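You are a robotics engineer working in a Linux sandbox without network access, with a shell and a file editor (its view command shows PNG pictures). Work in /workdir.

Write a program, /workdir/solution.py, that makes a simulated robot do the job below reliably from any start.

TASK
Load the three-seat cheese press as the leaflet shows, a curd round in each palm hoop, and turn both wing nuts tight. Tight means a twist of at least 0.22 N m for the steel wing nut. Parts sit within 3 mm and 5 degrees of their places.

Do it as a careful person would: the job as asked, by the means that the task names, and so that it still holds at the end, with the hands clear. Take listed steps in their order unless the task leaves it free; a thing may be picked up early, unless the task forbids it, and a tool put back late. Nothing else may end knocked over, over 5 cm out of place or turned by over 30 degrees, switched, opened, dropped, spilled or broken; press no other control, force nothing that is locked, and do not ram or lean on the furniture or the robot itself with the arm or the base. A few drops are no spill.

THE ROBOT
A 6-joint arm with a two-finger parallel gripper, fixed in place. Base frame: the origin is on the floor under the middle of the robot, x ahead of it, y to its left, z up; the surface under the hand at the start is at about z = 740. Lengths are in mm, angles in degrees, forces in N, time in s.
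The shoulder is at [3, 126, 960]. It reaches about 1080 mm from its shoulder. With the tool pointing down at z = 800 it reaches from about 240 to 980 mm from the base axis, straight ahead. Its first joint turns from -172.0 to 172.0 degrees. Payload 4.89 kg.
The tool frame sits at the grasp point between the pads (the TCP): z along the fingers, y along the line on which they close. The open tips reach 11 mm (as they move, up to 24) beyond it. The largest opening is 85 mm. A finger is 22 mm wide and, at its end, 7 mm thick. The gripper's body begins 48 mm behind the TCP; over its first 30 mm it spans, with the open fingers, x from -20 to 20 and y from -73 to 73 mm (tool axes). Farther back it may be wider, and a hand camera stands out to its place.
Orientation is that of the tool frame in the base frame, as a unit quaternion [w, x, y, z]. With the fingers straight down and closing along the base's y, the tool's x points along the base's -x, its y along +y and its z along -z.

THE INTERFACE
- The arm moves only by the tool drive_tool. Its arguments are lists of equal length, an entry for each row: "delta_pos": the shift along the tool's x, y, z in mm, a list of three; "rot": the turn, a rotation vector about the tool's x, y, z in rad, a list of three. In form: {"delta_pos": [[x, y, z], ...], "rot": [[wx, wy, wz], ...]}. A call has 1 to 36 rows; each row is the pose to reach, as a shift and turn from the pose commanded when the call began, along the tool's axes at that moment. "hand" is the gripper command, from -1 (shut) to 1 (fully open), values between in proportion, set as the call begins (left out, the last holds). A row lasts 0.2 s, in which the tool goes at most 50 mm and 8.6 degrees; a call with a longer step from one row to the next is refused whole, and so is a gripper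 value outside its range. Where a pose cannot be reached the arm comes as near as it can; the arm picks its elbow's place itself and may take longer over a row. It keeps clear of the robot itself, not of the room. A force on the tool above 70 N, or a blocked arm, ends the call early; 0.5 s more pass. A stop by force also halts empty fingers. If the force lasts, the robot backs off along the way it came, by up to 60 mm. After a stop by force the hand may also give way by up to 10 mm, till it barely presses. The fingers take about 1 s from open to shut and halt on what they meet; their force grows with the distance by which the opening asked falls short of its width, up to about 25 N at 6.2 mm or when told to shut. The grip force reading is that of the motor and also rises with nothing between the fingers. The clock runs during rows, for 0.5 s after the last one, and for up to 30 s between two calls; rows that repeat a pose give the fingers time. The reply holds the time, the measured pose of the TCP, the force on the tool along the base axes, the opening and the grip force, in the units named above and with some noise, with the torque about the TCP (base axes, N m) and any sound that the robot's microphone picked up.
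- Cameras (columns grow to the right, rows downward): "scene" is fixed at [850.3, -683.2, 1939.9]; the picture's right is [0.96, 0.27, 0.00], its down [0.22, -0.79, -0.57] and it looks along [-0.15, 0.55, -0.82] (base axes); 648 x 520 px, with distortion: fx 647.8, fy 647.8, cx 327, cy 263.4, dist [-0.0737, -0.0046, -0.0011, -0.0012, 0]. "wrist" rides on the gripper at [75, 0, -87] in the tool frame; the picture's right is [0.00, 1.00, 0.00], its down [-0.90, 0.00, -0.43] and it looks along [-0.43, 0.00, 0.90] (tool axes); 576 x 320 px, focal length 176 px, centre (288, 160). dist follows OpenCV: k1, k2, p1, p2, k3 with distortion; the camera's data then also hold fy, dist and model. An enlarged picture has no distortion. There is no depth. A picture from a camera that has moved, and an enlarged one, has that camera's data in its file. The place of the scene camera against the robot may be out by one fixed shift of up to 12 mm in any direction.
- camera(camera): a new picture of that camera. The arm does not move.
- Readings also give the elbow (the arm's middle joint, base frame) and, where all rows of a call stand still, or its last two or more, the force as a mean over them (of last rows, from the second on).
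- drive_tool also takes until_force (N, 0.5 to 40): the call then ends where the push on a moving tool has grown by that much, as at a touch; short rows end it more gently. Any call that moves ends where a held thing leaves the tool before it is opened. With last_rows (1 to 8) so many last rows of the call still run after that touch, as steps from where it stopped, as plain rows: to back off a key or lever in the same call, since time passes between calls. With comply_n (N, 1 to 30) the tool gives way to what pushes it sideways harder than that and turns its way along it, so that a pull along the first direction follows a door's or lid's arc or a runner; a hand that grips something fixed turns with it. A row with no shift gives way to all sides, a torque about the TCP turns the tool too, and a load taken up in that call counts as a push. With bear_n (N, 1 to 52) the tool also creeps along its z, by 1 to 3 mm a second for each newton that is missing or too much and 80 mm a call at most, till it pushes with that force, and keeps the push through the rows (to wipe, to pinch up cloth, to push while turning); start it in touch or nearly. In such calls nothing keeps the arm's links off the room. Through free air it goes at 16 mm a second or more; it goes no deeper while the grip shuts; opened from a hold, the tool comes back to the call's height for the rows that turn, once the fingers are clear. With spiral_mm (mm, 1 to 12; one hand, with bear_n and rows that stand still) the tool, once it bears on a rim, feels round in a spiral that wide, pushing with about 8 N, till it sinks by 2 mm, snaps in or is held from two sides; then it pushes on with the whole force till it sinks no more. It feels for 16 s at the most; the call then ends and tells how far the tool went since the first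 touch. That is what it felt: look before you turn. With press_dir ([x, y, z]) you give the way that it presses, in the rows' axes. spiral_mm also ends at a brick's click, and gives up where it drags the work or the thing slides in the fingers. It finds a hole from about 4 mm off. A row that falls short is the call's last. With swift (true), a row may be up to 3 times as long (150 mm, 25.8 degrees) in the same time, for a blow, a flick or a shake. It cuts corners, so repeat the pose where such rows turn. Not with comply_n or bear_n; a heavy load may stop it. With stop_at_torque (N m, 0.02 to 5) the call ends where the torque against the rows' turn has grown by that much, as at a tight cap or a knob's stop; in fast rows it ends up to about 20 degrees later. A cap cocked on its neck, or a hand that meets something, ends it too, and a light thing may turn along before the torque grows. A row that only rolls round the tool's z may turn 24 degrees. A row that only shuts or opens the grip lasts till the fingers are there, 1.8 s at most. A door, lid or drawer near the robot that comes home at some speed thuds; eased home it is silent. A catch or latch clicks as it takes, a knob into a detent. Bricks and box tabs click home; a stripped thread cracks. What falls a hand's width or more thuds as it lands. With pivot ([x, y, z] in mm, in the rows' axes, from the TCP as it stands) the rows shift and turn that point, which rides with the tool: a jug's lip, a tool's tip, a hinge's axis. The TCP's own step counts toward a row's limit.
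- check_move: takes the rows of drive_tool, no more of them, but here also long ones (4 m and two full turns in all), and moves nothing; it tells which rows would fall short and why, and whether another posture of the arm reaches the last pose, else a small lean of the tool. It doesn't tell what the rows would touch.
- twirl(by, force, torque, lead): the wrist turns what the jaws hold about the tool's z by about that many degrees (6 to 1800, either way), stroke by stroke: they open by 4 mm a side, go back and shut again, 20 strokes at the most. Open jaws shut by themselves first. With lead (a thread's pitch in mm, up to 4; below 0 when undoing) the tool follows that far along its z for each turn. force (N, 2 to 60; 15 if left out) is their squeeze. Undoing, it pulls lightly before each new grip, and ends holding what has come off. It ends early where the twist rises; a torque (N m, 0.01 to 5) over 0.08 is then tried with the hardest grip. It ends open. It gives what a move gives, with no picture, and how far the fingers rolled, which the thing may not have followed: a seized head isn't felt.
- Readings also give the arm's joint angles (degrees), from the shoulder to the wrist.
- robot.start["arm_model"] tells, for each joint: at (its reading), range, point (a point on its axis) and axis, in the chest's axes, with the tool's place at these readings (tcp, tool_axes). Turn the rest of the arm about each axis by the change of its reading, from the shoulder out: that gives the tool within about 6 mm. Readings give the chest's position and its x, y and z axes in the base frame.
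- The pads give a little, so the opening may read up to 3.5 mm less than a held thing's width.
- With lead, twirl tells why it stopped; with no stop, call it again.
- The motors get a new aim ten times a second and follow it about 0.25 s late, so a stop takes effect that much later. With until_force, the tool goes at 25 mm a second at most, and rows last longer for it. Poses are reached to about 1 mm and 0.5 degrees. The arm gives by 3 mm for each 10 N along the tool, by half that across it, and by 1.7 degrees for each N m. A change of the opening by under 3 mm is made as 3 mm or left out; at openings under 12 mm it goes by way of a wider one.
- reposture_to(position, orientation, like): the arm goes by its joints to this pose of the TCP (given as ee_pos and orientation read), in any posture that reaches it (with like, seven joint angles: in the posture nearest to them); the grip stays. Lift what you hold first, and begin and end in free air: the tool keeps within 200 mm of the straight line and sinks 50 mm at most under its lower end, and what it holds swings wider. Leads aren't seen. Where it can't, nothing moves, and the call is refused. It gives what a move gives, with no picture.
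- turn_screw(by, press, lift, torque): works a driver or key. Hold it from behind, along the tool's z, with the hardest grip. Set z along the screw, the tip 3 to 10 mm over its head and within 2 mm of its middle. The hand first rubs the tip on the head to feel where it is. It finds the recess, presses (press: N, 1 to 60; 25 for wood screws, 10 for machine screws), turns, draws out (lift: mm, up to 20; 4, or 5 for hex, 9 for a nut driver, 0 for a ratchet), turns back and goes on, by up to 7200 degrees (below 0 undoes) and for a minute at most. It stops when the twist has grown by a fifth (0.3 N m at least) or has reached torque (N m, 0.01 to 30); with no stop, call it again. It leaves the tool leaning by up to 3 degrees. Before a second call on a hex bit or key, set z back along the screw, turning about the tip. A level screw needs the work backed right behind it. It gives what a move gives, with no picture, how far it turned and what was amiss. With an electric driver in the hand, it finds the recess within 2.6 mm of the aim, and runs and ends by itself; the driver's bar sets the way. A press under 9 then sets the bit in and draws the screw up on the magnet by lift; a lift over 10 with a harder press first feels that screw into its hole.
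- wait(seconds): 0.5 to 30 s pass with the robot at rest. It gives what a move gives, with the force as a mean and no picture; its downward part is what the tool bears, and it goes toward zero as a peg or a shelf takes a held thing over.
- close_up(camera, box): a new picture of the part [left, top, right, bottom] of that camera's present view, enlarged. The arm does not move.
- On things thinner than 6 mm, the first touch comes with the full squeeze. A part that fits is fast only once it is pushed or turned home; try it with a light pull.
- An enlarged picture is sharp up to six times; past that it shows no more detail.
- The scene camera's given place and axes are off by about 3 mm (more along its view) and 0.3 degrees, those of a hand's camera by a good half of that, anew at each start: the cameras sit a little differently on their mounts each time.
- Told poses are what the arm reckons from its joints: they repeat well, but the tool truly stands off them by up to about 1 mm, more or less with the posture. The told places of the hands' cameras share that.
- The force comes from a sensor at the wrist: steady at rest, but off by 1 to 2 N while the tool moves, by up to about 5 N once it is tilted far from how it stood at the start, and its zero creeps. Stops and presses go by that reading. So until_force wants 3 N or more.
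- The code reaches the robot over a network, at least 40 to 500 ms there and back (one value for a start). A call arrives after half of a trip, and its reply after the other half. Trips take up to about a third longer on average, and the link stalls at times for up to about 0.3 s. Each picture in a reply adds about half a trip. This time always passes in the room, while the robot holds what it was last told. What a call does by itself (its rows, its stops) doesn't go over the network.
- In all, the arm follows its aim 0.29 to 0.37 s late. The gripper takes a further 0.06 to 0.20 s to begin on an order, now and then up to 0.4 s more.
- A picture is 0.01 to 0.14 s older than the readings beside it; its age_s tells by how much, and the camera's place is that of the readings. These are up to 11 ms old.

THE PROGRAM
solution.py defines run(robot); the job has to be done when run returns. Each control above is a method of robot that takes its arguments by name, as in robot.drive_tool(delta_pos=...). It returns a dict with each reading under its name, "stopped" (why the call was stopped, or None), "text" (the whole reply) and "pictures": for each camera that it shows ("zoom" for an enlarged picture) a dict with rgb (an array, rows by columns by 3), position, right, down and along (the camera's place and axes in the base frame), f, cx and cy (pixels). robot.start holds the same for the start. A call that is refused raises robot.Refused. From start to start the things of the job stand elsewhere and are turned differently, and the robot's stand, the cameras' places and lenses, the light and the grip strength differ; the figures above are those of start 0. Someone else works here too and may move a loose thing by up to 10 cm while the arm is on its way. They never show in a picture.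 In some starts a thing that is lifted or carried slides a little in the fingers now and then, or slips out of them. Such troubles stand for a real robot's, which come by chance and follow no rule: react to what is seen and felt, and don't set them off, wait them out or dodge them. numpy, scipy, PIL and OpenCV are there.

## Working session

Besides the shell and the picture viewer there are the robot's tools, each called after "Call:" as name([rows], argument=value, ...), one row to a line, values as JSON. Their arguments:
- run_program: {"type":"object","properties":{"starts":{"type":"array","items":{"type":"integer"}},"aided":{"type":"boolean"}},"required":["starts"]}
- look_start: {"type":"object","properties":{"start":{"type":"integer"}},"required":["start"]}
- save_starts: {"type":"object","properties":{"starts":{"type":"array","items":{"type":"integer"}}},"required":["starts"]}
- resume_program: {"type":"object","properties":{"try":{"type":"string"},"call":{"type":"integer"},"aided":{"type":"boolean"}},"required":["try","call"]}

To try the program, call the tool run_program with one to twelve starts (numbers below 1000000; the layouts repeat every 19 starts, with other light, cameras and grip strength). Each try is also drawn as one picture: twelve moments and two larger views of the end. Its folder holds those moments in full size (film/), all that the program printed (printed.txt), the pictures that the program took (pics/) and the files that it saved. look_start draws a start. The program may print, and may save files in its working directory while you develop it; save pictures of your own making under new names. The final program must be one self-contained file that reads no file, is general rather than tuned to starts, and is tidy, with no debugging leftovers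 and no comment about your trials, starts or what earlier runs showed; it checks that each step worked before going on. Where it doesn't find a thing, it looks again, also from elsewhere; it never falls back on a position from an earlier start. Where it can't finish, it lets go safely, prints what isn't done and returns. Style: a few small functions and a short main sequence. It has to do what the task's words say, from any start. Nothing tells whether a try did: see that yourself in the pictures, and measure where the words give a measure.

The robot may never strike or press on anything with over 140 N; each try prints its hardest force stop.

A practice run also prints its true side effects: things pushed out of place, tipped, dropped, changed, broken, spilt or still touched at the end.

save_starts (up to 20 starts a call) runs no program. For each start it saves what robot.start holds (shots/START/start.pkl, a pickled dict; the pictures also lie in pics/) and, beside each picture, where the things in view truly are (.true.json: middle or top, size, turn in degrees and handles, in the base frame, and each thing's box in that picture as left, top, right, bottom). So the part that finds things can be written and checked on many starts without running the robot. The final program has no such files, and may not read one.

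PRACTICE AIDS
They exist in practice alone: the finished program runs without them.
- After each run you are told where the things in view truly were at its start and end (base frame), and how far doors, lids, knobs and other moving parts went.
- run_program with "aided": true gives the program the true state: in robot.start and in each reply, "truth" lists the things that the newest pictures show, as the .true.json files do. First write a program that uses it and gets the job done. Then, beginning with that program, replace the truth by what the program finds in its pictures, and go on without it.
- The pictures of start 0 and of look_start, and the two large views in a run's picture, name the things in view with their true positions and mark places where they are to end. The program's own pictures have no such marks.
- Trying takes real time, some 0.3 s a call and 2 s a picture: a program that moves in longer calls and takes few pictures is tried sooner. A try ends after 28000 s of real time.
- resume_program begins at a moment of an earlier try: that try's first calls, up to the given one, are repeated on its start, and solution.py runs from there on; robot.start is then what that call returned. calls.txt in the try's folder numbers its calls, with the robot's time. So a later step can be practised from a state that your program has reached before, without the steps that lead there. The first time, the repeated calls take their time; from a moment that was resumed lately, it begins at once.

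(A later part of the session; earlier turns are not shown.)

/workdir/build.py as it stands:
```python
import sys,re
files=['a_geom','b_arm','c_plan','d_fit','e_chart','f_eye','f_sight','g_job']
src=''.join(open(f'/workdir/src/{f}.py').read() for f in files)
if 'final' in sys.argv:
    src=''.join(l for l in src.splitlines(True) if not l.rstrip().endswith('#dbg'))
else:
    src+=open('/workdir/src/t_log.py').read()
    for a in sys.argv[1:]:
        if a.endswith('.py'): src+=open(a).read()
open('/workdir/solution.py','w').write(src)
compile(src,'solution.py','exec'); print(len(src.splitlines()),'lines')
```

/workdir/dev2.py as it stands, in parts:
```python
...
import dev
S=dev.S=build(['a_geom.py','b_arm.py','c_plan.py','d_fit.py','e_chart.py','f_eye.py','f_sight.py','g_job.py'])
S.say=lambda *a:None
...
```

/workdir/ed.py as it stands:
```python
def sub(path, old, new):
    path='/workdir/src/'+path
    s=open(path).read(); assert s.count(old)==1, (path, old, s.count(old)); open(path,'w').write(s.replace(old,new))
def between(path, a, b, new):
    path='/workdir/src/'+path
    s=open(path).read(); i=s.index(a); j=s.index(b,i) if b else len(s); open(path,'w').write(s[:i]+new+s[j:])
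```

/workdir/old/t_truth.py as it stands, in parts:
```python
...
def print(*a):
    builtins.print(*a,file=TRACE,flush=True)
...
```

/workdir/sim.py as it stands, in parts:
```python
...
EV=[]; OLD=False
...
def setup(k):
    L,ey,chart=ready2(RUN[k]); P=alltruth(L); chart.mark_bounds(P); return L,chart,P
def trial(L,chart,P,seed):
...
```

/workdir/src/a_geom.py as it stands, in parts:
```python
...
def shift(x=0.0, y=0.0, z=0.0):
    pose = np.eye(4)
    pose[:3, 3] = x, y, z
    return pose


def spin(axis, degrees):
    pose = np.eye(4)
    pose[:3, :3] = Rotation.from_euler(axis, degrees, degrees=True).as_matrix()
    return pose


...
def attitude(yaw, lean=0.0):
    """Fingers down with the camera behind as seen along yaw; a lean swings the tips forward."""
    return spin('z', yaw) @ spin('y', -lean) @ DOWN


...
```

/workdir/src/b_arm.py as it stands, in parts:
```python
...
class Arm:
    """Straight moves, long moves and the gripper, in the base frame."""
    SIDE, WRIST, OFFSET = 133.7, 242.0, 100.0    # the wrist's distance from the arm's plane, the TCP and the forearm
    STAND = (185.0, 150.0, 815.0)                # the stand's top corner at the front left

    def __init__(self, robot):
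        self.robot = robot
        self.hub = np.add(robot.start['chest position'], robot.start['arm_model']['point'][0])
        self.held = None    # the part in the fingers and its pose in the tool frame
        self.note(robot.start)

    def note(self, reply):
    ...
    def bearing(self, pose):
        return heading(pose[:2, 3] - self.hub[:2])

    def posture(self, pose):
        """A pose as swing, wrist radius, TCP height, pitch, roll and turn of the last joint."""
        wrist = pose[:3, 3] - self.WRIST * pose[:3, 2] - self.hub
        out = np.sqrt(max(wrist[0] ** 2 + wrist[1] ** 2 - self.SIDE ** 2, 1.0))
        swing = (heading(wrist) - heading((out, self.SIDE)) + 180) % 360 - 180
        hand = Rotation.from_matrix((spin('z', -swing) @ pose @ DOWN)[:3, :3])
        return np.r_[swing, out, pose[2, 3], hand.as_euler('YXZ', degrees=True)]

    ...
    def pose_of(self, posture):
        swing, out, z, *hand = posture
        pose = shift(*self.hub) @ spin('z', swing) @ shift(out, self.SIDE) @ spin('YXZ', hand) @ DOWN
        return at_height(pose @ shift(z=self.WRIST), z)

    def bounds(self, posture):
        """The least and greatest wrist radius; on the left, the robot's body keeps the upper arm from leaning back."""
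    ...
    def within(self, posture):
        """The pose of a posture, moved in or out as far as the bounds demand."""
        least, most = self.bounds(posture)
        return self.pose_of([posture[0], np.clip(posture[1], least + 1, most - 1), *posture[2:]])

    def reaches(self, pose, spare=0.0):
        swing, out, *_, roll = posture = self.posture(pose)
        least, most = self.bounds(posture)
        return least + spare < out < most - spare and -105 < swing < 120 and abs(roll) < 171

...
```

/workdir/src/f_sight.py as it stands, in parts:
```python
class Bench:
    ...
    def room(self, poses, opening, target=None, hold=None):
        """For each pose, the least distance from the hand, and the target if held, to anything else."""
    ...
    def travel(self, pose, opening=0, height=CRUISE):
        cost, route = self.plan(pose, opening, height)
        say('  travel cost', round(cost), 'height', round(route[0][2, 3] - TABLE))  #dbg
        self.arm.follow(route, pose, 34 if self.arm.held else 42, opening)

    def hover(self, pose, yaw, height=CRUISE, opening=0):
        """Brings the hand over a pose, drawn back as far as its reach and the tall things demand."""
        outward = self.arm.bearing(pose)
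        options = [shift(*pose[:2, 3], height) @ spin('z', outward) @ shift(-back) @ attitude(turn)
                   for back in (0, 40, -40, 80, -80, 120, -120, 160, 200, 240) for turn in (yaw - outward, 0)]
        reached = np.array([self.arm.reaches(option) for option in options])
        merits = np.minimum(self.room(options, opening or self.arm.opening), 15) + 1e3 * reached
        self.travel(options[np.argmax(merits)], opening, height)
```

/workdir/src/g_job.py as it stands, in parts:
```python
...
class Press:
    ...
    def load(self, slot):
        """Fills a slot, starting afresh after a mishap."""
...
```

```bash
cd /workdir && python - <<'E'
from ed import *
sub('f_sight.py',"""        outward = self.arm.bearing(pose)
        options = [shift(*pose[:2, 3], height) @ spin('z', outward) @ shift(-back) @ attitude(turn)
                   for back in (0, 40, -40, 80, -80, 120, -120, 160, 200, 240) for turn in (yaw - outward, 0)]
""","""        outward = self.arm.bearing(pose)
        options = [shift(*pose[:2, 3], height) @ spin('z', outward) @ shift(ahead) @ attitude(turn)
                   for ahead in sorted(range(-240, 241, 40), key=abs) for turn in (yaw - outward, 0)]
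""")
sub('f_sight.py','"""Brings the hand over a pose, drawn back as far as its reach and the tall things demand."""','"""Brings the hand over a pose, or as near as its reach and the tall things allow."""')
E
python build.py; cat > t34.py <<'E'
from sim import *
for k,seed in ((8,21),(8,6),(8,10),(18,9)):
    L,chart,P=setup(k); trial(L,chart,P,seed*100+k); builtins.print(k,seed,EV)
E
python t34.py | cut -c1-600
```

```text
1534 lines
8 21 []
8 6 [('short', 'collar', [122.0, 470.0, 945.0, -0.0, 0.0, -31.0]), ('short', 'collar', [124.0, 470.0, 945.0, -0.0, 0.0, -29.0])]
8 10 [('short', 'curd', [123.0, 470.0, 945.0, -0.0, 0.0, -43.0]), ('short', 'curd', [129.0, 470.0, 945.0, -0.0, 0.0, -40.0])]
18 9 [('short', 'collar', [60.0, 305.0, 908.0, 0.0, 0.0, -42.0]), ('STOP', 'nut', 'the bed is out of reach')]
```

```bash
cd /workdir && grep -ln "check_move" *.py runs/*/solution.py old/*.py 2>/dev/null | head; f=$(grep -l "check_move" runs/*/solution.py | tail -1); echo $f; grep -n -B25 -A22 "check_move" $f | tail -70; head -c 2500 $(dirname $f)/printed.txt
```

```text
e1.py
e2.py
x3.py
runs/004_start7/solution.py
runs/005_start7/solution.py
runs/027_start8/solution.py
runs/028_start7/solution.py
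runs/028_start8/solution.py
runs/028_start8/solution.py
1345-def trace(tag, arm, goal, options):
1346-    r=arm.reply
1347-    extra={k:v for k,v in r.items() if k not in ('stopped','text','time_s','ee_pos','orientation','wrist_force','wrist_torque','grip_width','grip_force','joint angles','elbow','chest position','chest axes','truth','pictures','mean force','arm_model') and not k.startswith(('joints allow','stopped in'))}
1348-    e=(arm.pose-goal)[:3,3]
1349-    say(f"    t={r['time_s']} p={r['ee_pos']} e={np.round(e,1).tolist()} F={r['wrist_force']} T={r['wrist_torque']} w={r['grip_width']} gf={r['grip_force']} q6={r['joint angles'][6]} {options or ''} {(r['stopped'] or '')[:70]} {str(extra or '')[:150]}")
1350-def keep(eye, reply):
1351-    pic=reply['pictures']['zoom']
1352-    p={k:v for k,v in pic.items() if k!='rgb'}; p['png']=cv2.imencode('.png',pic['rgb'][:,:,::-1])[1]
1353-    LOG.append(dict(tag=TAG[0],pic=p,pose=eye.arm.pose.copy(),opening=eye.arm.opening,truth=reply.get('truth'),time=eye.arm.reply['time_s'],table=eye.table,error=eye.error))
1354-    say('    pic',len(LOG)-1,TAG[0])
1355-def dump():
1356-    pickle.dump(LOG,open('log.pkl','wb'))
1357-def truth_error(part):
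1358-    T=[t for t in (LOG[-1]['truth'] or []) if part.name in t['name']] if LOG else []
1359-    if not T: return ''
1360-    m=part.middle[:3,3].copy()
1361-    if part.name=='bed': m[2]=805
1362-    t=min(T,key=lambda t:np.linalg.norm(t['centre']-m))
1363-    return f"ERR {np.round(m-t['centre'],1)} ttilt {t['tilt']} dyaw {round((heading(part.pose[:,0])-t['yaw']+90)%180-90) if part.kind.half[0] else ''}"
1364-
1365-def run(robot):
1366-    import re
1367-    np.set_printoptions(suppress=True)
1368-    arm = Arm(robot)
1369-    def check(poses):
1370:        r = robot.check_move(delta_pos=[(inverse(arm.pose) @ row)[:3, 3].tolist() for row in poses],
1371-                    rot=[turn_between(arm.pose, row).tolist() for row in poses])
1372-        return r
1373-    now = arm.posture(arm.pose)[0]
1374-    res=[]
1375-    for pitch, z in ((0,760),(0,850),(0,945),(0,1050),(0,1150),(30,800),(30,945),(-30,800),(-30,945)):
1376-        for s in list(range(-120,0,15))+list(range(0,131,10)):
1377-            pre=[arm.pose_of([now+(s-now)*k/5, 600, z, pitch, 0, 0]) for k in range(0,6)]
1378-            outs=list(range(588,150,-15))[:30]
1379-            poses=pre+[arm.pose_of([s, o, z, pitch, 0, 0]) for o in outs]
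1380-            try:
1381-                t=check(poses)['text']
1382-            except robot.Refused as e:
1383-                print(pitch,z,s,'refused',e); continue
1384-            f=re.search(r'short: row (\d+)',t); why=re.search(r'\(row \d+: ([^;]*)',t)
1385-            k=int(f[1])-7 if f else None
1386-            res.append((pitch,z,s,None if k is None else (outs[k] if k>=0 else 600),why[1] if why else t[:50], t))
1387-    pickle.dump(res,open('res.pkl','wb'))
```

```bash
cd /workdir && python - <<'E'
import pickle
res=pickle.load(open('runs/028_start8/res.pkl','rb'))
for pitch,z in ((0,760),(0,850),(0,945),(0,1050),(0,1150),(30,800),(-30,800)):
    print(pitch,z,[(s,o) for p,zz,s,o,w,t in res if p==pitch and zz==z and s>=20])
print({w for p,zz,s,o,w,t in res if s>=110})
print({(s,w) for p,zz,s,o,w,t in res if s<=-90 and p==0})
E
```

```text
0 760 [(20, 228), (30, 228), (40, 228), (50, 228), (60, 228), (70, 228), (80, 228), (90, 228), (100, 228), (110, 228), (120, 228), (130, 600)]
0 850 [(20, 168), (30, 183), (40, 228), (50, 243), (60, 243), (70, 258), (80, 273), (90, 288), (100, 303), (110, 333), (120, 363), (130, 600)]
0 945 [(20, None), (30, 243), (40, 303), (50, 318), (60, 318), (70, 318), (80, 348), (90, 363), (100, 393), (110, 408), (120, 438), (130, 600)]
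0 1050 [(20, None), (30, 258), (40, 333), (50, 348), (60, 363), (70, 363), (80, 378), (90, 408), (100, 423), (110, 453), (120, 483), (130, 600)]
0 1150 [(20, None), (30, 258), (40, 348), (50, 363), (60, 363), (70, 363), (80, 393), (90, 408), (100, 438), (110, 468), (120, 498), (130, 600)]
30 800 [(20, 273), (30, 243), (40, 228), (50, 228), (60, 228), (70, 228), (80, 243), (90, 258), (100, 273), (110, 303), (120, 333), (130, 600)]
-30 800 [(20, 228), (30, 228), (40, 228), (50, 228), (60, 228), (70, 228), (80, 228), (90, 228), (100, 228), (110, 228), (120, 228), (130, 600)]
{"the arm would meet the robot's body"}
{(-90, "the arm would meet the robot's body"), (-120, "the arm would meet the robot's body"), (-105, 'every row is in reach'), (-90, 'every row is in reach'), (-105, "the arm would meet the robot's body")}
```

```bash
cd /workdir && python - <<'E'
from ed import *
sub('b_arm.py',"""        \"\"\"The pose of a posture, moved in or out as far as the bounds demand.\"\"\"
        least, most = self.bounds(posture)
        return self.pose_of([posture[0], np.clip(posture[1], least + 1, most - 1), *posture[2:]])
""","""        \"\"\"The pose of a posture, moved as far as it takes to be within reach.\"\"\"
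        swing, out, *rest = posture
        least, most = self.bounds(posture)
        return self.pose_of([np.clip(swing, 1 - self.RIGHT, self.LEFT - 1), np.clip(out, least + 1, most - 1), *rest])
""")
sub('b_arm.py',"and -105 < swing < 120 and","and -self.RIGHT < swing < self.LEFT and")
sub('b_arm.py',"""    STAND = (185.0""","""    LEFT, RIGHT = 120.0, 105.0                   # how far it swings clear of the robot's body
    STAND = (185.0""")
between('f_sight.py',"        outward = self.arm.bearing(pose)\n","        self.travel(options[np.argmax(merits)]","""        arm, outward = self.arm, self.arm.bearing(pose)
        over = shift(*pose[:2, 3], height) @ spin('z', outward)
        options = [arm.within(arm.posture(over @ shift(ahead) @ attitude(turn)))
                   for ahead in sorted(range(-240, 121, 40), key=abs) for turn in (yaw - outward, 0)]
        options = [option for option in options if arm.reaches(option)]
        merits = np.minimum(self.room(options, opening or arm.opening), 15)
""")
E
tail -12 src/f_sight.py; python build.py;python t34.py | cut -c1-600
```

```text
        say('  travel cost', round(cost), 'height', round(route[0][2, 3] - TABLE))  #dbg
        self.arm.follow(route, pose, 34 if self.arm.held else 42, opening)

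    def hover(self, pose, yaw, height=CRUISE, opening=0):
        """Brings the hand over a pose, or as near as its reach and the tall things allow."""
        arm, outward = self.arm, self.arm.bearing(pose)
        over = shift(*pose[:2, 3], height) @ spin('z', outward)
        options = [arm.within(arm.posture(over @ shift(ahead) @ attitude(turn)))
                   for ahead in sorted(range(-240, 121, 40), key=abs) for turn in (yaw - outward, 0)]
        options = [option for option in options if arm.reaches(option)]
        merits = np.minimum(self.room(options, opening or arm.opening), 15)
        self.travel(options[np.argmax(merits)], opening, height)
1537 lines
8 21 []
8 6 []
8 10 []
18 9 [('short', 'collar', [60.0, 305.0, 908.0, 0.0, 0.0, -42.0]), ('STOP', 'nut', 'the bed is out of reach')]
```

Call:
run_program(starts=[64,100,101,102,103,104,105,106,107,108,109,110], aided=false)

```text
start 64: the program ran to its end; ended at 1261 s after 562 calls; force stops 0; side effects: none; picture: runs/034_start64/film.png
truly, at the start (base frame, mm): three-seat press bed middle [514.0, -328.0, 805.0], turned -89.0 degrees; plaited palm hoop middle [325.0, -369.0, 762.0], turned 128.0 degrees; fresh curd round middle [493.0, -30.0, 765.0], turned -149.0 degrees; beech follower middle [361.0, -699.0, 758.0], turned 66.0 degrees; plaited palm hoop middle [636.0, -592.0, 762.0], turned 151.0 degrees; fresh curd round middle [691.0, -95.0, 755.0], turned -6.0 degrees; beech follower middle [565.0, -832.0, 758.0], turned -178.0 degrees; plaited palm hoop middle [532.0, -604.0, 762.0], turned 146.0 degrees; fresh curd round middle [293.0, -42.0, 755.0], turned -94.0 degrees; beech follower middle [583.0, -746.0, 758.0], turned -137.0 degrees; dark press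 beam middle [660.0, -363.0, 750.0], turned -82.0 degrees; brass collar middle [407.0, -340.0, 746.0], turned 80.0 degrees; brass collar middle [360.0, -94.0, 746.0], turned 161.0 degrees; steel wing nut middle [357.0, -28.0, 747.0], turned -82.0 degrees; steel wing nut middle [608.0, -16.0, 747.0], turned 135.0 degrees; white draining board middle [493.0, -45.0, 745.0], turned -101.0 degrees
truly, at the end (base frame, mm): three-seat press bed middle [515.0, -327.0, 805.0], turned -90.0 degrees; plaited palm hoop middle [516.0, -407.0, 783.0], turned 115.0 degrees; beech follower middle [516.0, -407.0, 809.0], turned 47.0 degrees; plaited palm hoop middle [515.0, -247.0, 783.0], turned 88.0 degrees; beech follower middle [515.0, -247.0, 809.0], turned 167.0 degrees; plaited palm hoop middle [515.0, -327.0, 783.0], turned 120.0 degrees; beech follower middle [516.0, -327.0, 809.0], turned -167.0 degrees; dark press beam middle [515.0, -327.0, 837.0], turned -89.0 degrees; brass collar middle [516.0, -457.0, 853.0], turned 52.0 degrees; brass collar middle [514.0, -198.0, 852.0], turned 116.0 degrees; steel wing nut middle [515.0, -197.0, 871.0], turned 116.0 degrees; steel wing nut middle [516.0, -457.0, 871.0], turned -174.0 degrees; press leaflet middle [829.0, -370.0, 873.0], turned -91.0 degrees
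Trying again: the fingers missed a hoop
Trying again: a part has slipped
Trying again: a part has slipped
Trying again: a part has slipped
Trying again: a part has slipped
The press is loaded and both nuts are tight.

start 100: the program ran to its end; ended at 638 s after 279 calls; force stops 0; side effects: none; picture: runs/034_start100/film.png
truly, at the start (base frame, mm): three-seat press bed middle [376.0, -288.0, 805.0], turned -172.0 degrees; plaited palm hoop middle [587.0, -595.0, 762.0], turned 3.0 degrees; fresh curd round middle [603.0, 207.0, 755.0], turned -162.0 degrees; beech follower middle [459.0, -413.0, 758.0], turned -17.0 degrees; plaited palm hoop middle [609.0, -472.0, 762.0], turned -149.0 degrees; fresh curd round middle [320.0, -164.0, 755.0], turned -77.0 degrees; beech follower middle [773.0, -542.0, 758.0], turned 179.0 degrees; plaited palm hoop middle [489.0, -670.0, 762.0], turned 75.0 degrees; fresh curd round middle [377.0, 103.0, 755.0], turned 139.0 degrees; beech follower middle [381.0, -582.0, 758.0], turned 135.0 degrees; dark press beam middle [593.0, -237.0, 750.0], turned -99.0 degrees; brass collar middle [589.0, 55.0, 746.0], turned 83.0 degrees; brass collar middle [690.0, 145.0, 746.0], turned -158.0 degrees; steel wing nut middle [414.0, -122.0, 747.0], turned 91.0 degrees; steel wing nut middle [505.0, -164.0, 747.0], turned -74.0 degrees; aluminium milk churn middle [860.0, 260.0, 893.0], turned -70.0 degrees
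truly, at the end (base frame, mm): three-seat press bed middle [376.0, -289.0, 805.0], turned -172.0 degrees; plaited palm hoop middle [376.0, -289.0, 783.0], turned 71.0 degrees; beech follower middle [296.0, -299.0, 809.0], turned 52.0 degrees; plaited palm hoop middle [296.0, -299.0, 783.0], turned -96.0 degrees; beech follower middle [456.0, -277.0, 809.0], turned -143.0 degrees; plaited palm hoop middle [455.0, -278.0, 783.0], turned 147.0 degrees; beech follower middle [376.0, -289.0, 809.0], turned -144.0 degrees; dark press beam middle [594.0, -236.0, 756.0], turned -103.0 degrees; brass collar middle [589.0, 55.0, 746.0], turned 83.0 degrees; brass collar middle [690.0, 145.0, 746.0], turned -158.0 degrees; steel wing nut middle [506.0, -165.0, 747.0], turned -74.0 degrees
Trying again: a part has slipped
Stopped: a beam is lost. Not done: beam, collar, collar, nut, nut, tightening

start 101: the program ran to its end; ended at 1227 s after 524 calls; force stops 0; side effects: none; picture: runs/034_start101/film.png
truly, at the start (base frame, mm): three-seat press bed middle [393.0, -240.0, 805.0], turned -149.0 degrees; plaited palm hoop middle [712.0, -429.0, 762.0], turned 139.0 degrees; fresh curd round middle [312.0, 95.0, 755.0], turned -28.0 degrees; beech follower middle [587.0, -520.0, 758.0], turned -153.0 degrees; plaited palm hoop middle [407.0, -464.0, 762.0], turned -135.0 degrees; fresh curd round middle [643.0, 31.0, 765.0], turned 39.0 degrees; beech follower middle [485.0, -563.0, 758.0], turned -1.0 degrees; plaited palm hoop middle [580.0, -603.0, 762.0], turned 5.0 degrees; fresh curd round middle [682.0, -204.0, 755.0], turned -93.0 degrees; beech follower middle [565.0, -411.0, 758.0], turned -85.0 degrees; dark press beam middle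 [610.0, -189.0, 750.0], turned -92.0 degrees; brass collar middle [399.0, 96.0, 746.0], turned 143.0 degrees; brass collar middle [542.0, -58.0, 746.0], turned -105.0 degrees; steel wing nut middle [541.0, 319.0, 747.0], turned -153.0 degrees; steel wing nut middle [431.0, -47.0, 747.0], turned -117.0 degrees
truly, at the end (base frame, mm): three-seat press bed middle [395.0, -243.0, 805.0], turned -149.0 degrees; plaited palm hoop middle [396.0, -243.0, 783.0], turned -147.0 degrees; beech follower middle [464.0, -201.0, 809.0], turned -62.0 degrees; plaited palm hoop middle [327.0, -285.0, 783.0], turned -44.0 degrees; beech follower middle [396.0, -243.0, 809.0], turned -75.0 degrees; plaited palm hoop middle [464.0, -201.0, 783.0], turned 94.0 degrees; beech follower middle [328.0, -285.0, 809.0], turned 171.0 degrees; dark press beam middle [396.0, -243.0, 837.0], turned -149.0 degrees; brass collar middle [506.0, -176.0, 853.0], turned 172.0 degrees; brass collar middle [284.0, -311.0, 853.0], turned -42.0 degrees; steel wing nut middle [284.0, -311.0, 871.0], turned -128.0 degrees; steel wing nut middle [506.0, -175.0, 871.0], turned -69.0 degrees
The press is loaded and both nuts are tight.

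start 102: the program ran to its end; ended at 1111 s after 503 calls; force stops 0; side effects: none; picture: runs/034_start102/film.png
truly, at the start (base frame, mm): three-seat press bed middle [514.0, -328.0, 805.0], turned -89.0 degrees; plaited palm hoop middle [325.0, -369.0, 762.0], turned 128.0 degrees; fresh curd round middle [493.0, -30.0, 765.0], turned -149.0 degrees; beech follower middle [361.0, -699.0, 758.0], turned 66.0 degrees; plaited palm hoop middle [636.0, -592.0, 762.0], turned 151.0 degrees; fresh curd round middle [691.0, -95.0, 755.0], turned -6.0 degrees; beech follower middle [565.0, -832.0, 758.0], turned -178.0 degrees; plaited palm hoop middle [532.0, -604.0, 762.0], turned 146.0 degrees; fresh curd round middle [293.0, -42.0, 755.0], turned -94.0 degrees; beech follower middle [583.0, -746.0, 758.0], turned -137.0 degrees; dark press beam middle [660.0, -363.0, 750.0], turned -82.0 degrees; brass collar middle [407.0, -340.0, 746.0], turned 80.0 degrees; brass collar middle [360.0, -94.0, 746.0], turned 161.0 degrees; steel wing nut middle [357.0, -28.0, 747.0], turned -82.0 degrees; steel wing nut middle [608.0, -16.0, 747.0], turned 135.0 degrees
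truly, at the end (base frame, mm): three-seat press bed middle [516.0, -328.0, 805.0], turned -89.0 degrees; plaited palm hoop middle [517.0, -408.0, 783.0], turned 112.0 degrees; beech follower middle [517.0, -408.0, 809.0], turned 51.0 degrees; plaited palm hoop middle [515.0, -249.0, 783.0], turned 120.0 degrees; beech follower middle [514.0, -250.0, 809.0], turned 152.0 degrees; plaited palm hoop middle [516.0, -328.0, 783.0], turned 116.0 degrees; beech follower middle [516.0, -328.0, 809.0], turned -166.0 degrees; dark press beam middle [516.0, -329.0, 837.0], turned -89.0 degrees; brass collar middle [518.0, -459.0, 853.0], turned 52.0 degrees; brass collar middle [515.0, -198.0, 853.0], turned 118.0 degrees; steel wing nut middle [514.0, -198.0, 871.0], turned 9.0 degrees; steel wing nut middle [517.0, -458.0, 871.0], turned -15.0 degrees; press leaflet middle [829.0, -370.0, 873.0], turned -91.0 degrees
The press is loaded and both nuts are tight.

start 103: the program ran to its end; ended at 1079 s after 443 calls; force stops 0; side effects: none; picture: runs/034_start103/film.png
truly, at the start (base frame, mm): three-seat press bed middle [235.0, 518.0, 805.0], turned 0.0 degrees; plaited palm hoop middle [556.0, 459.0, 762.0], turned 5.0 degrees; fresh curd round middle [20.0, 572.0, 755.0], turned 79.0 degrees; beech follower middle [539.0, 581.0, 758.0], turned -93.0 degrees; plaited palm hoop middle [333.0, 681.0, 762.0], turned -96.0 degrees; fresh curd round middle [12.0, 267.0, 755.0], turned 66.0 degrees; beech follower middle [768.0, 600.0, 758.0], turned -99.0 degrees; plaited palm hoop middle [663.0, 617.0, 762.0], turned 82.0 degrees; fresh curd round middle [46.0, 788.0, 755.0], turned -17.0 degrees; beech follower middle [738.0, 493.0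, 758.0], turned -19.0 degrees; dark press beam middle [250.0, 605.0, 750.0], turned 0.0 degrees; brass collar middle [98.0, 324.0, 746.0], turned 127.0 degrees; brass collar middle [344.0, 414.0, 746.0], turned -33.0 degrees; steel wing nut middle [-212.0, 363.0, 747.0], turned 173.0 degrees; steel wing nut middle [12.0, 391.0, 747.0], turned -175.0 degrees; white draining board middle [-50.0, 485.0, 745.0], turned 0.0 degrees
truly, at the end (base frame, mm): three-seat press bed middle [235.0, 518.0, 805.0], turned -1.0 degrees; plaited palm hoop middle [236.0, 518.0, 783.0], turned -26.0 degrees; beech follower middle [156.0, 520.0, 809.0], turned -124.0 degrees; plaited palm hoop middle [156.0, 519.0, 783.0], turned -159.0 degrees; beech follower middle [315.0, 518.0, 809.0], turned -130.0 degrees; plaited palm hoop middle [315.0, 517.0, 783.0], turned 50.0 degrees; beech follower middle [236.0, 518.0, 809.0], turned -50.0 degrees; dark press beam middle [235.0, 519.0, 837.0], turned -1.0 degrees; brass collar middle [366.0, 517.0, 853.0], turned 35.0 degrees; steel wing nut middle [365.0, 516.0, 871.0], turned -98.0 degrees; press leaflet middle [312.0, 846.0, 873.0], turned -6.0 degrees
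The press is loaded and both nuts are tight.

start 104: the program ran to its end; ended at 1138 s after 450 calls; force stops 0; side effects: none; picture: runs/034_start104/film.png
truly, at the start (base frame, mm): three-seat press bed middle [629.0, 30.0, 805.0], turned 37.0 degrees; plaited palm hoop middle [520.0, 147.0, 762.0], turned -114.0 degrees; fresh curd round middle [433.0, 365.0, 762.0], turned -89.0 degrees; beech follower middle [888.0, 91.0, 758.0], turned 169.0 degrees; plaited palm hoop middle [1034.0, 25.0, 762.0], turned 157.0 degrees; fresh curd round middle [417.0, 195.0, 755.0], turned 96.0 degrees; beech follower middle [1040.0, -110.0, 758.0], turned 26.0 degrees; plaited palm hoop middle [790.0, -209.0, 762.0], turned -26.0 degrees; fresh curd round middle [439.0, 480.0, 755.0], turned -44.0 degrees; beech follower middle [816.0, 32.0, 758.0], turned -57.0 degrees; dark press beam middle [761.0, 293.0, 750.0], turned -37.0 degrees; brass collar middle [666.0, 564.0, 746.0], turned -41.0 degrees; brass collar middle [275.0, 342.0, 746.0], turned -116.0 degrees; steel wing nut middle [594.0, 493.0, 747.0], turned 69.0 degrees; steel wing nut middle [374.0, 265.0, 747.0], turned 156.0 degrees; white draining board middle [541.0, 316.0, 745.0], turned -31.0 degrees
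truly, at the end (base frame, mm): three-seat press bed middle [629.0, 30.0, 805.0], turned 37.0 degrees; plaited palm hoop middle [566.0, -18.0, 783.0], turned -76.0 degrees; beech follower middle [629.0, 30.0, 809.0], turned -154.0 degrees; plaited palm hoop middle [694.0, 78.0, 783.0], turned -153.0 degrees; beech follower middle [693.0, 78.0, 809.0], turned 93.0 degrees; plaited palm hoop middle [629.0, 31.0, 783.0], turned 26.0 degrees; beech follower middle [567.0, -18.0, 809.0], turned -5.0 degrees; dark press beam middle [630.0, 30.0, 837.0], turned 37.0 degrees; brass collar middle [734.0, 108.0, 853.0], turned -34.0 degrees; brass collar middle [525.0, -47.0, 853.0], turned -125.0 degrees; steel wing nut middle [734.0, 108.0, 871.0], turned -34.0 degrees; steel wing nut middle [525.0, -48.0, 871.0], turned -163.0 degrees; white draining board middle [541.0, 316.0, 745.0], turned -31.0 degrees
The press is loaded and both nuts are tight.

start 105: the program ran to its end; ended at 1112 s after 483 calls; force stops 0; side effects: none; picture: runs/034_start105/film.png
truly, at the start (base frame, mm): three-seat press bed middle [456.0, 153.0, 805.0], turned -130.0 degrees; plaited palm hoop middle [957.0, 122.0, 762.0], turned -115.0 degrees; fresh curd round middle [259.0, 282.0, 755.0], turned 78.0 degrees; beech follower middle [687.0, -69.0, 758.0], turned -76.0 degrees; plaited palm hoop middle [859.0, -220.0, 762.0], turned -28.0 degrees; fresh curd round middle [401.0, 284.0, 762.0], turned -67.0 degrees; beech follower middle [615.0, 56.0, 758.0], turned -118.0 degrees; plaited palm hoop middle [1016.0, 4.0, 762.0], turned -67.0 degrees; fresh curd round middle [227.0, 458.0, 755.0], turned 136.0 degrees; beech follower middle [882.0, -69.0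, 758.0], turned 129.0 degrees; dark press beam middle [730.0, 174.0, 750.0], turned -50.0 degrees; brass collar middle [702.0, 296.0, 746.0], turned -62.0 degrees; brass collar middle [526.0, 381.0, 746.0], turned 11.0 degrees; steel wing nut middle [428.0, 533.0, 747.0], turned 21.0 degrees; steel wing nut middle [486.0, 433.0, 747.0], turned 125.0 degrees; white draining board middle [378.0, 378.0, 745.0], turned -45.0 degrees
truly, at the end (base frame, mm): three-seat press bed middle [456.0, 153.0, 805.0], turned -130.0 degrees; plaited palm hoop middle [456.0, 153.0, 783.0], turned -64.0 degrees; beech follower middle [456.0, 153.0, 809.0], turned -11.0 degrees; plaited palm hoop middle [404.0, 92.0, 783.0], turned 78.0 degrees; beech follower middle [404.0, 92.0, 809.0], turned -68.0 degrees; plaited palm hoop middle [507.0, 214.0, 783.0], turned -14.0 degrees; beech follower middle [507.0, 213.0, 809.0], turned -167.0 degrees; dark press beam middle [456.0, 154.0, 837.0], turned -130.0 degrees; brass collar middle [539.0, 253.0, 853.0], turned -28.0 degrees; brass collar middle [372.0, 54.0, 853.0], turned 60.0 degrees; steel wing nut middle [372.0, 54.0, 871.0], turned 168.0 degrees; steel wing nut middle [539.0, 253.0, 871.0], turned 152.0 degrees; white draining board middle [378.0, 378.0, 745.0], turned -45.0 degrees
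Trying again: a part has slipped
Trying again: a part has slipped
The press is loaded and both nuts are tight.

start 106: the program ran to its end; ended at 1097 s after 468 calls; force stops 0; side effects: none; picture: runs/034_start106/film.png
truly, at the start (base frame, mm): three-seat press bed middle [574.0, 90.0, 805.0], turned -179.0 degrees; plaited palm hoop middle [902.0, 94.0, 762.0], turned 21.0 degrees; fresh curd round middle [590.0, 509.0, 755.0], turned 84.0 degrees; beech follower middle [991.0, 212.0, 758.0], turned -103.0 degrees; plaited palm hoop middle [845.0, -169.0, 762.0], turned -23.0 degrees; fresh curd round middle [320.0, 624.0, 755.0], turned 145.0 degrees; beech follower middle [781.0, -44.0, 758.0], turned -101.0 degrees; plaited palm hoop middle [1059.0, 92.0, 762.0], turned 83.0 degrees; fresh curd round middle [370.0, 198.0, 755.0], turned 154.0 degrees; beech follower middle [912.0, -86.0, 758.0], turned 126.0 degrees; dark press beam middle [732.0, 250.0, 750.0], turned -47.0 degrees; brass collar middle [329.0, 376.0, 746.0], turned 160.0 degrees; brass collar middle [486.0, 557.0, 746.0], turned -67.0 degrees; steel wing nut middle [438.0, 596.0, 747.0], turned 88.0 degrees; steel wing nut middle [253.0, 451.0, 747.0], turned -15.0 degrees
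truly, at the end (base frame, mm): three-seat press bed middle [574.0, 90.0, 805.0], turned -178.0 degrees; plaited palm hoop middle [495.0, 87.0, 783.0], turned 20.0 degrees; beech follower middle [655.0, 92.0, 809.0], turned -86.0 degrees; plaited palm hoop middle [574.0, 89.0, 783.0], turned -5.0 degrees; beech follower middle [494.0, 86.0, 809.0], turned -85.0 degrees; plaited palm hoop middle [654.0, 92.0, 783.0], turned 84.0 degrees; beech follower middle [574.0, 90.0, 809.0], turned 143.0 degrees; dark press beam middle [574.0, 89.0, 837.0], turned 2.0 degrees; brass collar middle [444.0, 85.0, 853.0], turned 133.0 degrees; brass collar middle [704.0, 93.0, 853.0], turned -111.0 degrees; steel wing nut middle [444.0, 86.0, 871.0], turned 64.0 degrees; steel wing nut middle [704.0, 94.0, 871.0], turned 143.0 degrees; white draining board middle [414.0, 414.0, 745.0], turned -45.0 degrees
Trying again: the fingers missed a hoop
The press is loaded and both nuts are tight.

start 107: the program ran to its end; ended at 1146 s after 474 calls; force stops 0; side effects: none; picture: runs/034_start107/film.png
truly, at the start (base frame, mm): three-seat press bed middle [493.0, 169.0, 805.0], turned 134.0 degrees; plaited palm hoop middle [681.0, 182.0, 762.0], turned -49.0 degrees; fresh curd round middle [228.0, 557.0, 755.0], turned 12.0 degrees; beech follower middle [699.0, -217.0, 758.0], turned -91.0 degrees; plaited palm hoop middle [923.0, -160.0, 762.0], turned 128.0 degrees; fresh curd round middle [376.0, 581.0, 755.0], turned 109.0 degrees; beech follower middle [837.0, 172.0, 758.0], turned 8.0 degrees; plaited palm hoop middle [947.0, -13.0, 762.0], turned 127.0 degrees; fresh curd round middle [216.0, 269.0, 755.0], turned 36.0 degrees; beech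 follower middle [710.0, 56.0, 758.0], turned -60.0 degrees; dark press beam middle [552.0, 440.0, 750.0], turned -47.0 degrees; brass collar middle [669.0, 282.0, 746.0], turned 111.0 degrees; brass collar middle [507.0, 386.0, 746.0], turned -53.0 degrees; steel wing nut middle [592.0, 252.0, 747.0], turned -161.0 degrees; steel wing nut middle [411.0, 480.0, 747.0], turned 151.0 degrees; press leaflet middle [744.0, 521.0, 873.0], turned -41.0 degrees
truly, at the end (base frame, mm): three-seat press bed middle [496.0, 171.0, 805.0], turned 133.0 degrees; plaited palm hoop middle [552.0, 113.0, 783.0], turned -125.0 degrees; beech follower middle [441.0, 229.0, 809.0], turned -107.0 degrees; plaited palm hoop middle [497.0, 171.0, 783.0], turned 90.0 degrees; beech follower middle [498.0, 171.0, 809.0], turned -38.0 degrees; plaited palm hoop middle [441.0, 229.0, 783.0], turned 105.0 degrees; beech follower middle [552.0, 112.0, 809.0], turned -91.0 degrees; dark press beam middle [497.0, 172.0, 837.0], turned -47.0 degrees; brass collar middle [587.0, 77.0, 852.0], turned 50.0 degrees; brass collar middle [408.0, 266.0, 853.0], turned -128.0 degrees; steel wing nut middle [586.0, 77.0, 871.0], turned 163.0 degrees; steel wing nut middle [407.0, 265.0, 872.0], turned -180.0 degrees; white draining board middle [343.0, 414.0, 745.0], turned -45.0 degrees; press leaflet middle [744.0, 521.0, 873.0], turned -41.0 degrees
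Trying again: a part has slipped
Trying again: a part has slipped
The press is loaded and both nuts are tight.

start 108: the program ran to its end; ended at 1056 s after 443 calls; force stops 0; side effects: none; picture: runs/034_start108/film.png
truly, at the start (base frame, mm): three-seat press bed middle [414.0, -222.0, 805.0], turned 2.0 degrees; plaited palm hoop middle [542.0, -460.0, 762.0], turned -16.0 degrees; fresh curd round middle [389.0, 72.0, 755.0], turned -178.0 degrees; beech follower middle [434.0, -642.0, 758.0], turned 157.0 degrees; plaited palm hoop middle [412.0, -399.0, 762.0], turned -54.0 degrees; fresh curd round middle [670.0, -48.0, 755.0], turned 73.0 degrees; beech follower middle [636.0, -585.0, 758.0], turned -7.0 degrees; plaited palm hoop middle [676.0, -321.0, 762.0], turned -179.0 degrees; fresh curd round middle [559.0, 61.0, 765.0], turned 2.0 degrees; beech follower middle [696.0, -498.0, 758.0], turned 146.0 degrees; dark press beam middle [602.0, -170.0, 750.0], turned -89.0 degrees; brass collar middle [712.0, 123.0, 746.0], turned -96.0 degrees; brass collar middle [547.0, -101.0, 746.0], turned 90.0 degrees; steel wing nut middle [666.0, 258.0, 747.0], turned 17.0 degrees; steel wing nut middle [610.0, 184.0, 747.0], turned 13.0 degrees; white draining board middle [522.0, 55.0, 745.0], turned -91.0 degrees
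truly, at the end (base frame, mm): three-seat press bed middle [415.0, -223.0, 805.0], turned 2.0 degrees; plaited palm hoop middle [415.0, -223.0, 783.0], turned 31.0 degrees; beech follower middle [415.0, -224.0, 809.0], turned -140.0 degrees; plaited palm hoop middle [335.0, -226.0, 783.0], turned 6.0 degrees; beech follower middle [495.0, -220.0, 809.0], turned 40.0 degrees; plaited palm hoop middle [495.0, -220.0, 783.0], turned -147.0 degrees; beech follower middle [336.0, -226.0, 809.0], turned -167.0 degrees; dark press beam middle [415.0, -223.0, 837.0], turned -178.0 degrees; brass collar middle [545.0, -218.0, 853.0], turned -96.0 degrees; brass collar middle [285.0, -229.0, 852.0], turned 122.0 degrees; steel wing nut middle [285.0, -229.0, 871.0], turned -78.0 degrees; steel wing nut middle [545.0, -218.0, 872.0], turned -61.0 degrees; press leaflet middle [850.0, -174.0, 873.0], turned -81.0 degrees; white draining board middle [522.0, 55.0, 745.0], turned -91.0 degrees
Trying again: the fingers missed a curd
The press is loaded and both nuts are tight.

start 109: the program ran to its end; ended at 1184 s after 488 calls; force stops 0; side effects: none; picture: runs/034_start109/film.png
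truly, at the start (base frame, mm): three-seat press bed middle [647.0, 148.0, 805.0], turned -45.0 degrees; plaited palm hoop middle [480.0, 84.0, 762.0], turned -120.0 degrees; fresh curd round middle [639.0, 478.0, 755.0], turned 113.0 degrees; beech follower middle [550.0, 9.0, 758.0], turned 0.0 degrees; plaited palm hoop middle [972.0, 63.0, 762.0], turned 112.0 degrees; fresh curd round middle [405.0, 556.0, 755.0], turned 124.0 degrees; beech follower middle [799.0, -172.0, 758.0], turned 15.0 degrees; plaited palm hoop middle [1020.0, -110.0, 762.0], turned 50.0 degrees; fresh curd round middle [304.0, 465.0, 755.0], turned 57.0 degrees; beech follower middle [612.0, -93.0, 758.0], turned -146.0 degrees; dark press beam middle [726.0, 209.0, 750.0], turned -49.0 degrees; brass collar middle [593.0, 411.0, 746.0], turned -160.0 degrees; brass collar middle [519.0, 477.0, 746.0], turned -125.0 degrees; steel wing nut middle [690.0, 365.0, 747.0], turned -52.0 degrees; steel wing nut middle [389.0, 253.0, 747.0], turned 174.0 degrees
truly, at the end (base frame, mm): three-seat press bed middle [646.0, 147.0, 805.0], turned -44.0 degrees; plaited palm hoop middle [703.0, 90.0, 783.0], turned -163.0 degrees; beech follower middle [703.0, 90.0, 809.0], turned -30.0 degrees; plaited palm hoop middle [588.0, 203.0, 783.0], turned 85.0 degrees; beech follower middle [587.0, 202.0, 809.0], turned 1.0 degrees; plaited palm hoop middle [645.0, 146.0, 783.0], turned 36.0 degrees; beech follower middle [644.0, 146.0, 809.0], turned -161.0 degrees; dark press beam middle [646.0, 147.0, 837.0], turned -45.0 degrees; brass collar middle [738.0, 56.0, 853.0], turned 141.0 degrees; brass collar middle [553.0, 238.0, 853.0], turned 161.0 degrees; steel wing nut middle [738.0,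 56.0, 871.0], turned -147.0 degrees; steel wing nut middle [553.0, 238.0, 871.0], turned -106.0 degrees; press leaflet middle [904.0, 354.0, 873.0], turned -47.0 degrees
Trying again: the fingers missed a hoop
The press is loaded and both nuts are tight.

start 110: the program ran to its end; ended at 1106 s after 462 calls; force stops 0; side effects: none; picture: runs/034_start110/film.png
truly, at the start (base frame, mm): three-seat press bed middle [558.0, 299.0, 805.0], turned -44.0 degrees; plaited palm hoop middle [701.0, -89.0, 762.0], turned 124.0 degrees; fresh curd round middle [355.0, 432.0, 765.0], turned 65.0 degrees; beech follower middle [773.0, 179.0, 758.0], turned -128.0 degrees; plaited palm hoop middle [567.0, 112.0, 762.0], turned 81.0 degrees; fresh curd round middle [348.0, 721.0, 755.0], turned -170.0 degrees; beech follower middle [827.0, 120.0, 758.0], turned -58.0 degrees; plaited palm hoop middle [631.0, 20.0, 762.0], turned 42.0 degrees; fresh curd round middle [431.0, 213.0, 755.0], turned 26.0 degrees; beech follower middle [965.0, 260.0, 758.0], turned 138.0 degrees; dark press beam middle [628.0, 363.0, 750.0], turned -46.0 degrees; brass collar middle [469.0, 646.0, 746.0], turned -15.0 degrees; brass collar middle [615.0, 480.0, 746.0], turned 18.0 degrees; steel wing nut middle [523.0, 527.0, 747.0], turned 69.0 degrees; steel wing nut middle [378.0, 278.0, 747.0], turned 65.0 degrees; white draining board middle [294.0, 484.0, 745.0], turned -48.0 degrees
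truly, at the end (base frame, mm): three-seat press bed middle [559.0, 299.0, 805.0], turned -44.0 degrees; plaited palm hoop middle [501.0, 355.0, 783.0], turned 109.0 degrees; beech follower middle [617.0, 245.0, 809.0], turned -172.0 degrees; plaited palm hoop middle [617.0, 245.0, 783.0], turned 37.0 degrees; beech follower middle [559.0, 300.0, 809.0], turned -103.0 degrees; plaited palm hoop middle [559.0, 300.0, 783.0], turned 15.0 degrees; beech follower middle [501.0, 355.0, 809.0], turned 94.0 degrees; dark press beam middle [559.0, 299.0, 837.0], turned -44.0 degrees; brass collar middle [465.0, 389.0, 852.0], turned -104.0 degrees; brass collar middle [652.0, 210.0, 853.0], turned -55.0 degrees; steel wing nut middle [465.0, 390.0, 871.0], turned 25.0 degrees; steel wing nut middle [653.0, 209.0, 872.0], turned -19.0 degrees; press leaflet middle [817.0, 515.0, 873.0], turned -37.0 degrees
Trying again: the fingers missed a follower
The press is loaded and both nuts are tight.
```

```bash
cd /workdir && n=$(grep -n "grasp beam" runs/034_start100/trace.txt | head -1 | cut -d: -f1); sed -n "$n,\$p" runs/034_start100/trace.txt | cut -c1-210 | head -40; cat show.py
```

```text
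  grasp beam [ 593. -236.  768.] merit 8.5 room 16 slant 0 roll -61 opening 48
  travel cost 0 height 205
    t=439.4 p=[593.0, -236.1, 944.9] e=[0.3, -0.0, -0.1] F=[-0.5, -0.6, -1.0] T=[0.09, -0.08, 0.02] w=48.4 gf=0.0 q6=61.2 {'hand': 0.12941176470588234}  
    pic 61 far beam
  look beam 0.75 [ 592.2 -237.1  740. ] tilt 0 moved 1.1 
  grasp beam [ 592. -237.  768.] merit 9.5 room 14 slant 0 roll -61 opening 48
  travel cost 0 height 205
    t=442.4 p=[592.1, -237.4, 813.2] e=[-0.1, -0.3, 0.1] F=[0.0, -0.7, 0.0] T=[0.11, 0.01, 0.01] w=48.4 gf=0.1 q6=61.3 {'hand': 0.12941176470588234}  
    t=447.1 p=[592.3, -237.1, 767.8] e=[0.1, -0.0, -0.3] F=[0.0, -0.3, -0.8] T=[0.03, -0.01, 0.03] w=48.4 gf=0.0 q6=61.1 {'until_force': 4.0}  
    t=448.9 p=[592.3, -237.1, 767.8] e=[0.0, 0.0, 0.0] F=[-0.4, 0.4, -0.7] T=[-0.04, -0.04, 0.01] w=32.0 gf=25.1 q6=61.1   
  travel cost 24 height 183
    t=451.8 p=[591.8, -236.4, 904.7] e=[230.6, -47.1, -4.4] F=[0.0, 0.1, -0.3] T=[0.0, 0.0, 0.0] w=0.0 gf=19.8 q6=61.1  stopped in row 5: the held thing left the tool; the commanded pose is  
  MISHAP a part has slipped
    t=455.2 p=[591.8, -236.4, 904.8] e=[0.0, 0.0, 0.0] F=[0.0, -0.4, -0.6] T=[0.07, 0.01, 0.01] w=16.0 gf=0.1 q6=61.1 16.0  
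    t=456.5 p=[591.7, -236.7, 944.9] e=[-0.1, -0.3, -0.1] F=[-0.4, 0.2, -1.5] T=[-0.03, -0.05, 0.0] w=16.0 gf=0.0 q6=61.1   
  grasp beam [ 592. -236.  905.] merit 9.5 room 48 slant 0 roll -61 opening 48
  travel cost 0 height 205
    t=459.1 p=[591.7, -236.8, 945.1] e=[-0.1, -0.4, 0.1] F=[-0.4, 0.3, -1.3] T=[-0.03, -0.04, 0.0] w=48.0 gf=0.1 q6=61.1 {'hand': 0.12941176470588234}  
    pic 62 far beam
  look beam 0.38 [ 602.5 -219.8  740. ] tilt 0 moved 19.8 
  search beam [ 592. -236.  877.]
  travel cost 0 height 270
    t=462.4 p=[591.6, -235.7, 1009.9] e=[-0.2, 0.7, -0.1] F=[-0.7, -0.5, -1.5] T=[0.08, -0.09, 0.01] w=84.8 gf=0.0 q6=32.0 {'hand': 1.0}  
    pic 63 search beam
  travel cost 0 height 270
    t=467.5 p=[591.5, -236.0, 1009.9] e=[-0.3, 0.4, -0.1] F=[-0.3, 0.1, -1.8] T=[0.0, -0.04, 0.0] w=84.8 gf=0.0 q6=-58.2 {'hand': 1.0}  
    pic 64 search beam
    t=475.2 p=[564.7, -268.3, 1144.6] e=[0.2, -0.3, 0.2] F=[0.4, -0.1, -0.6] T=[0.03, 0.05, 0.01] w=84.8 gf=0.0 q6=68.7 {'hand': 1.0}  
    pic 65 survey
    t=478.3 p=[456.7, -410.2, 1144.9] e=[-0.3, 0.6, 0.5] F=[0.9, 0.2, -0.4] T=[-0.02, 0.13, 0.03] w=84.8 gf=0.0 q6=69.0 {'hand': 1.0}  
    pic 66 survey
    t=481.4 p=[311.1, -513.5, 1144.9] e=[0.5, -0.1, 0.5] F=[0.8, 0.6, -0.7] T=[-0.06, 0.1, 0.01] w=84.8 gf=0.0 q6=69.3 {'hand': 1.0}  
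    pic 67 survey
    t=484.4 p=[258.4, -661.8, 1144.8] e=[-0.3, 0.1, 0.4] F=[0.6, 0.2, -0.6] T=[-0.02, 0.08, 0.01] w=84.8 gf=0.0 q6=72.6 {'hand': 1.0}  
    pic 68 survey
    t=490.7 p=[624.5, -100.8, 1145.9] e=[1.9, -1.8, 1.5] F=[0.2, -1.3, -1.5] T=[0.21, 0.03, 0.01] w=84.8 gf=0.1 q6=69.0 {'hand': 1.0}  
    pic 69 survey
    t=494.0 p=[625.2, 80.4, 1144.6] e=[-0.5, 0.6, 0.2] F=[0.2, -1.5, -0.8] T=[0.23, 0.04, 0.0] w=84.8 gf=0.0 q6=69.0 {'hand': 1.0}  
    pic 70 survey
    t=497.1 p=[572.7, 250.3, 1144.0] e=[-0.6, -0.4, -0.4] F=[0.3, -1.2, -0.2] T=[0.19, 0.05, 0.0] w=84.8 gf=0.0 q6=68.9 {'hand': 1.0}  
import sys; from ds import *; from mont import mont
L=load('runs/'+sys.argv[1]); ims=[]
for a in sys.argv[2:]:
    e=L[int(a)]; im=rgb(e)[:,:,::-1].copy(); cv2.putText(im,f"{a} {e['tag']}",(4,16),0,0.6,(0,255,255),2); ims.append(im)
mont(ims,'tmp/m.png',3 if len(ims)<10 else 4,1.0 if len(ims)<7 else 0.75)
```

```bash
cd /workdir && python show.py 034_start100 61 62 63 64 65 69
```

```text
(no output)
```

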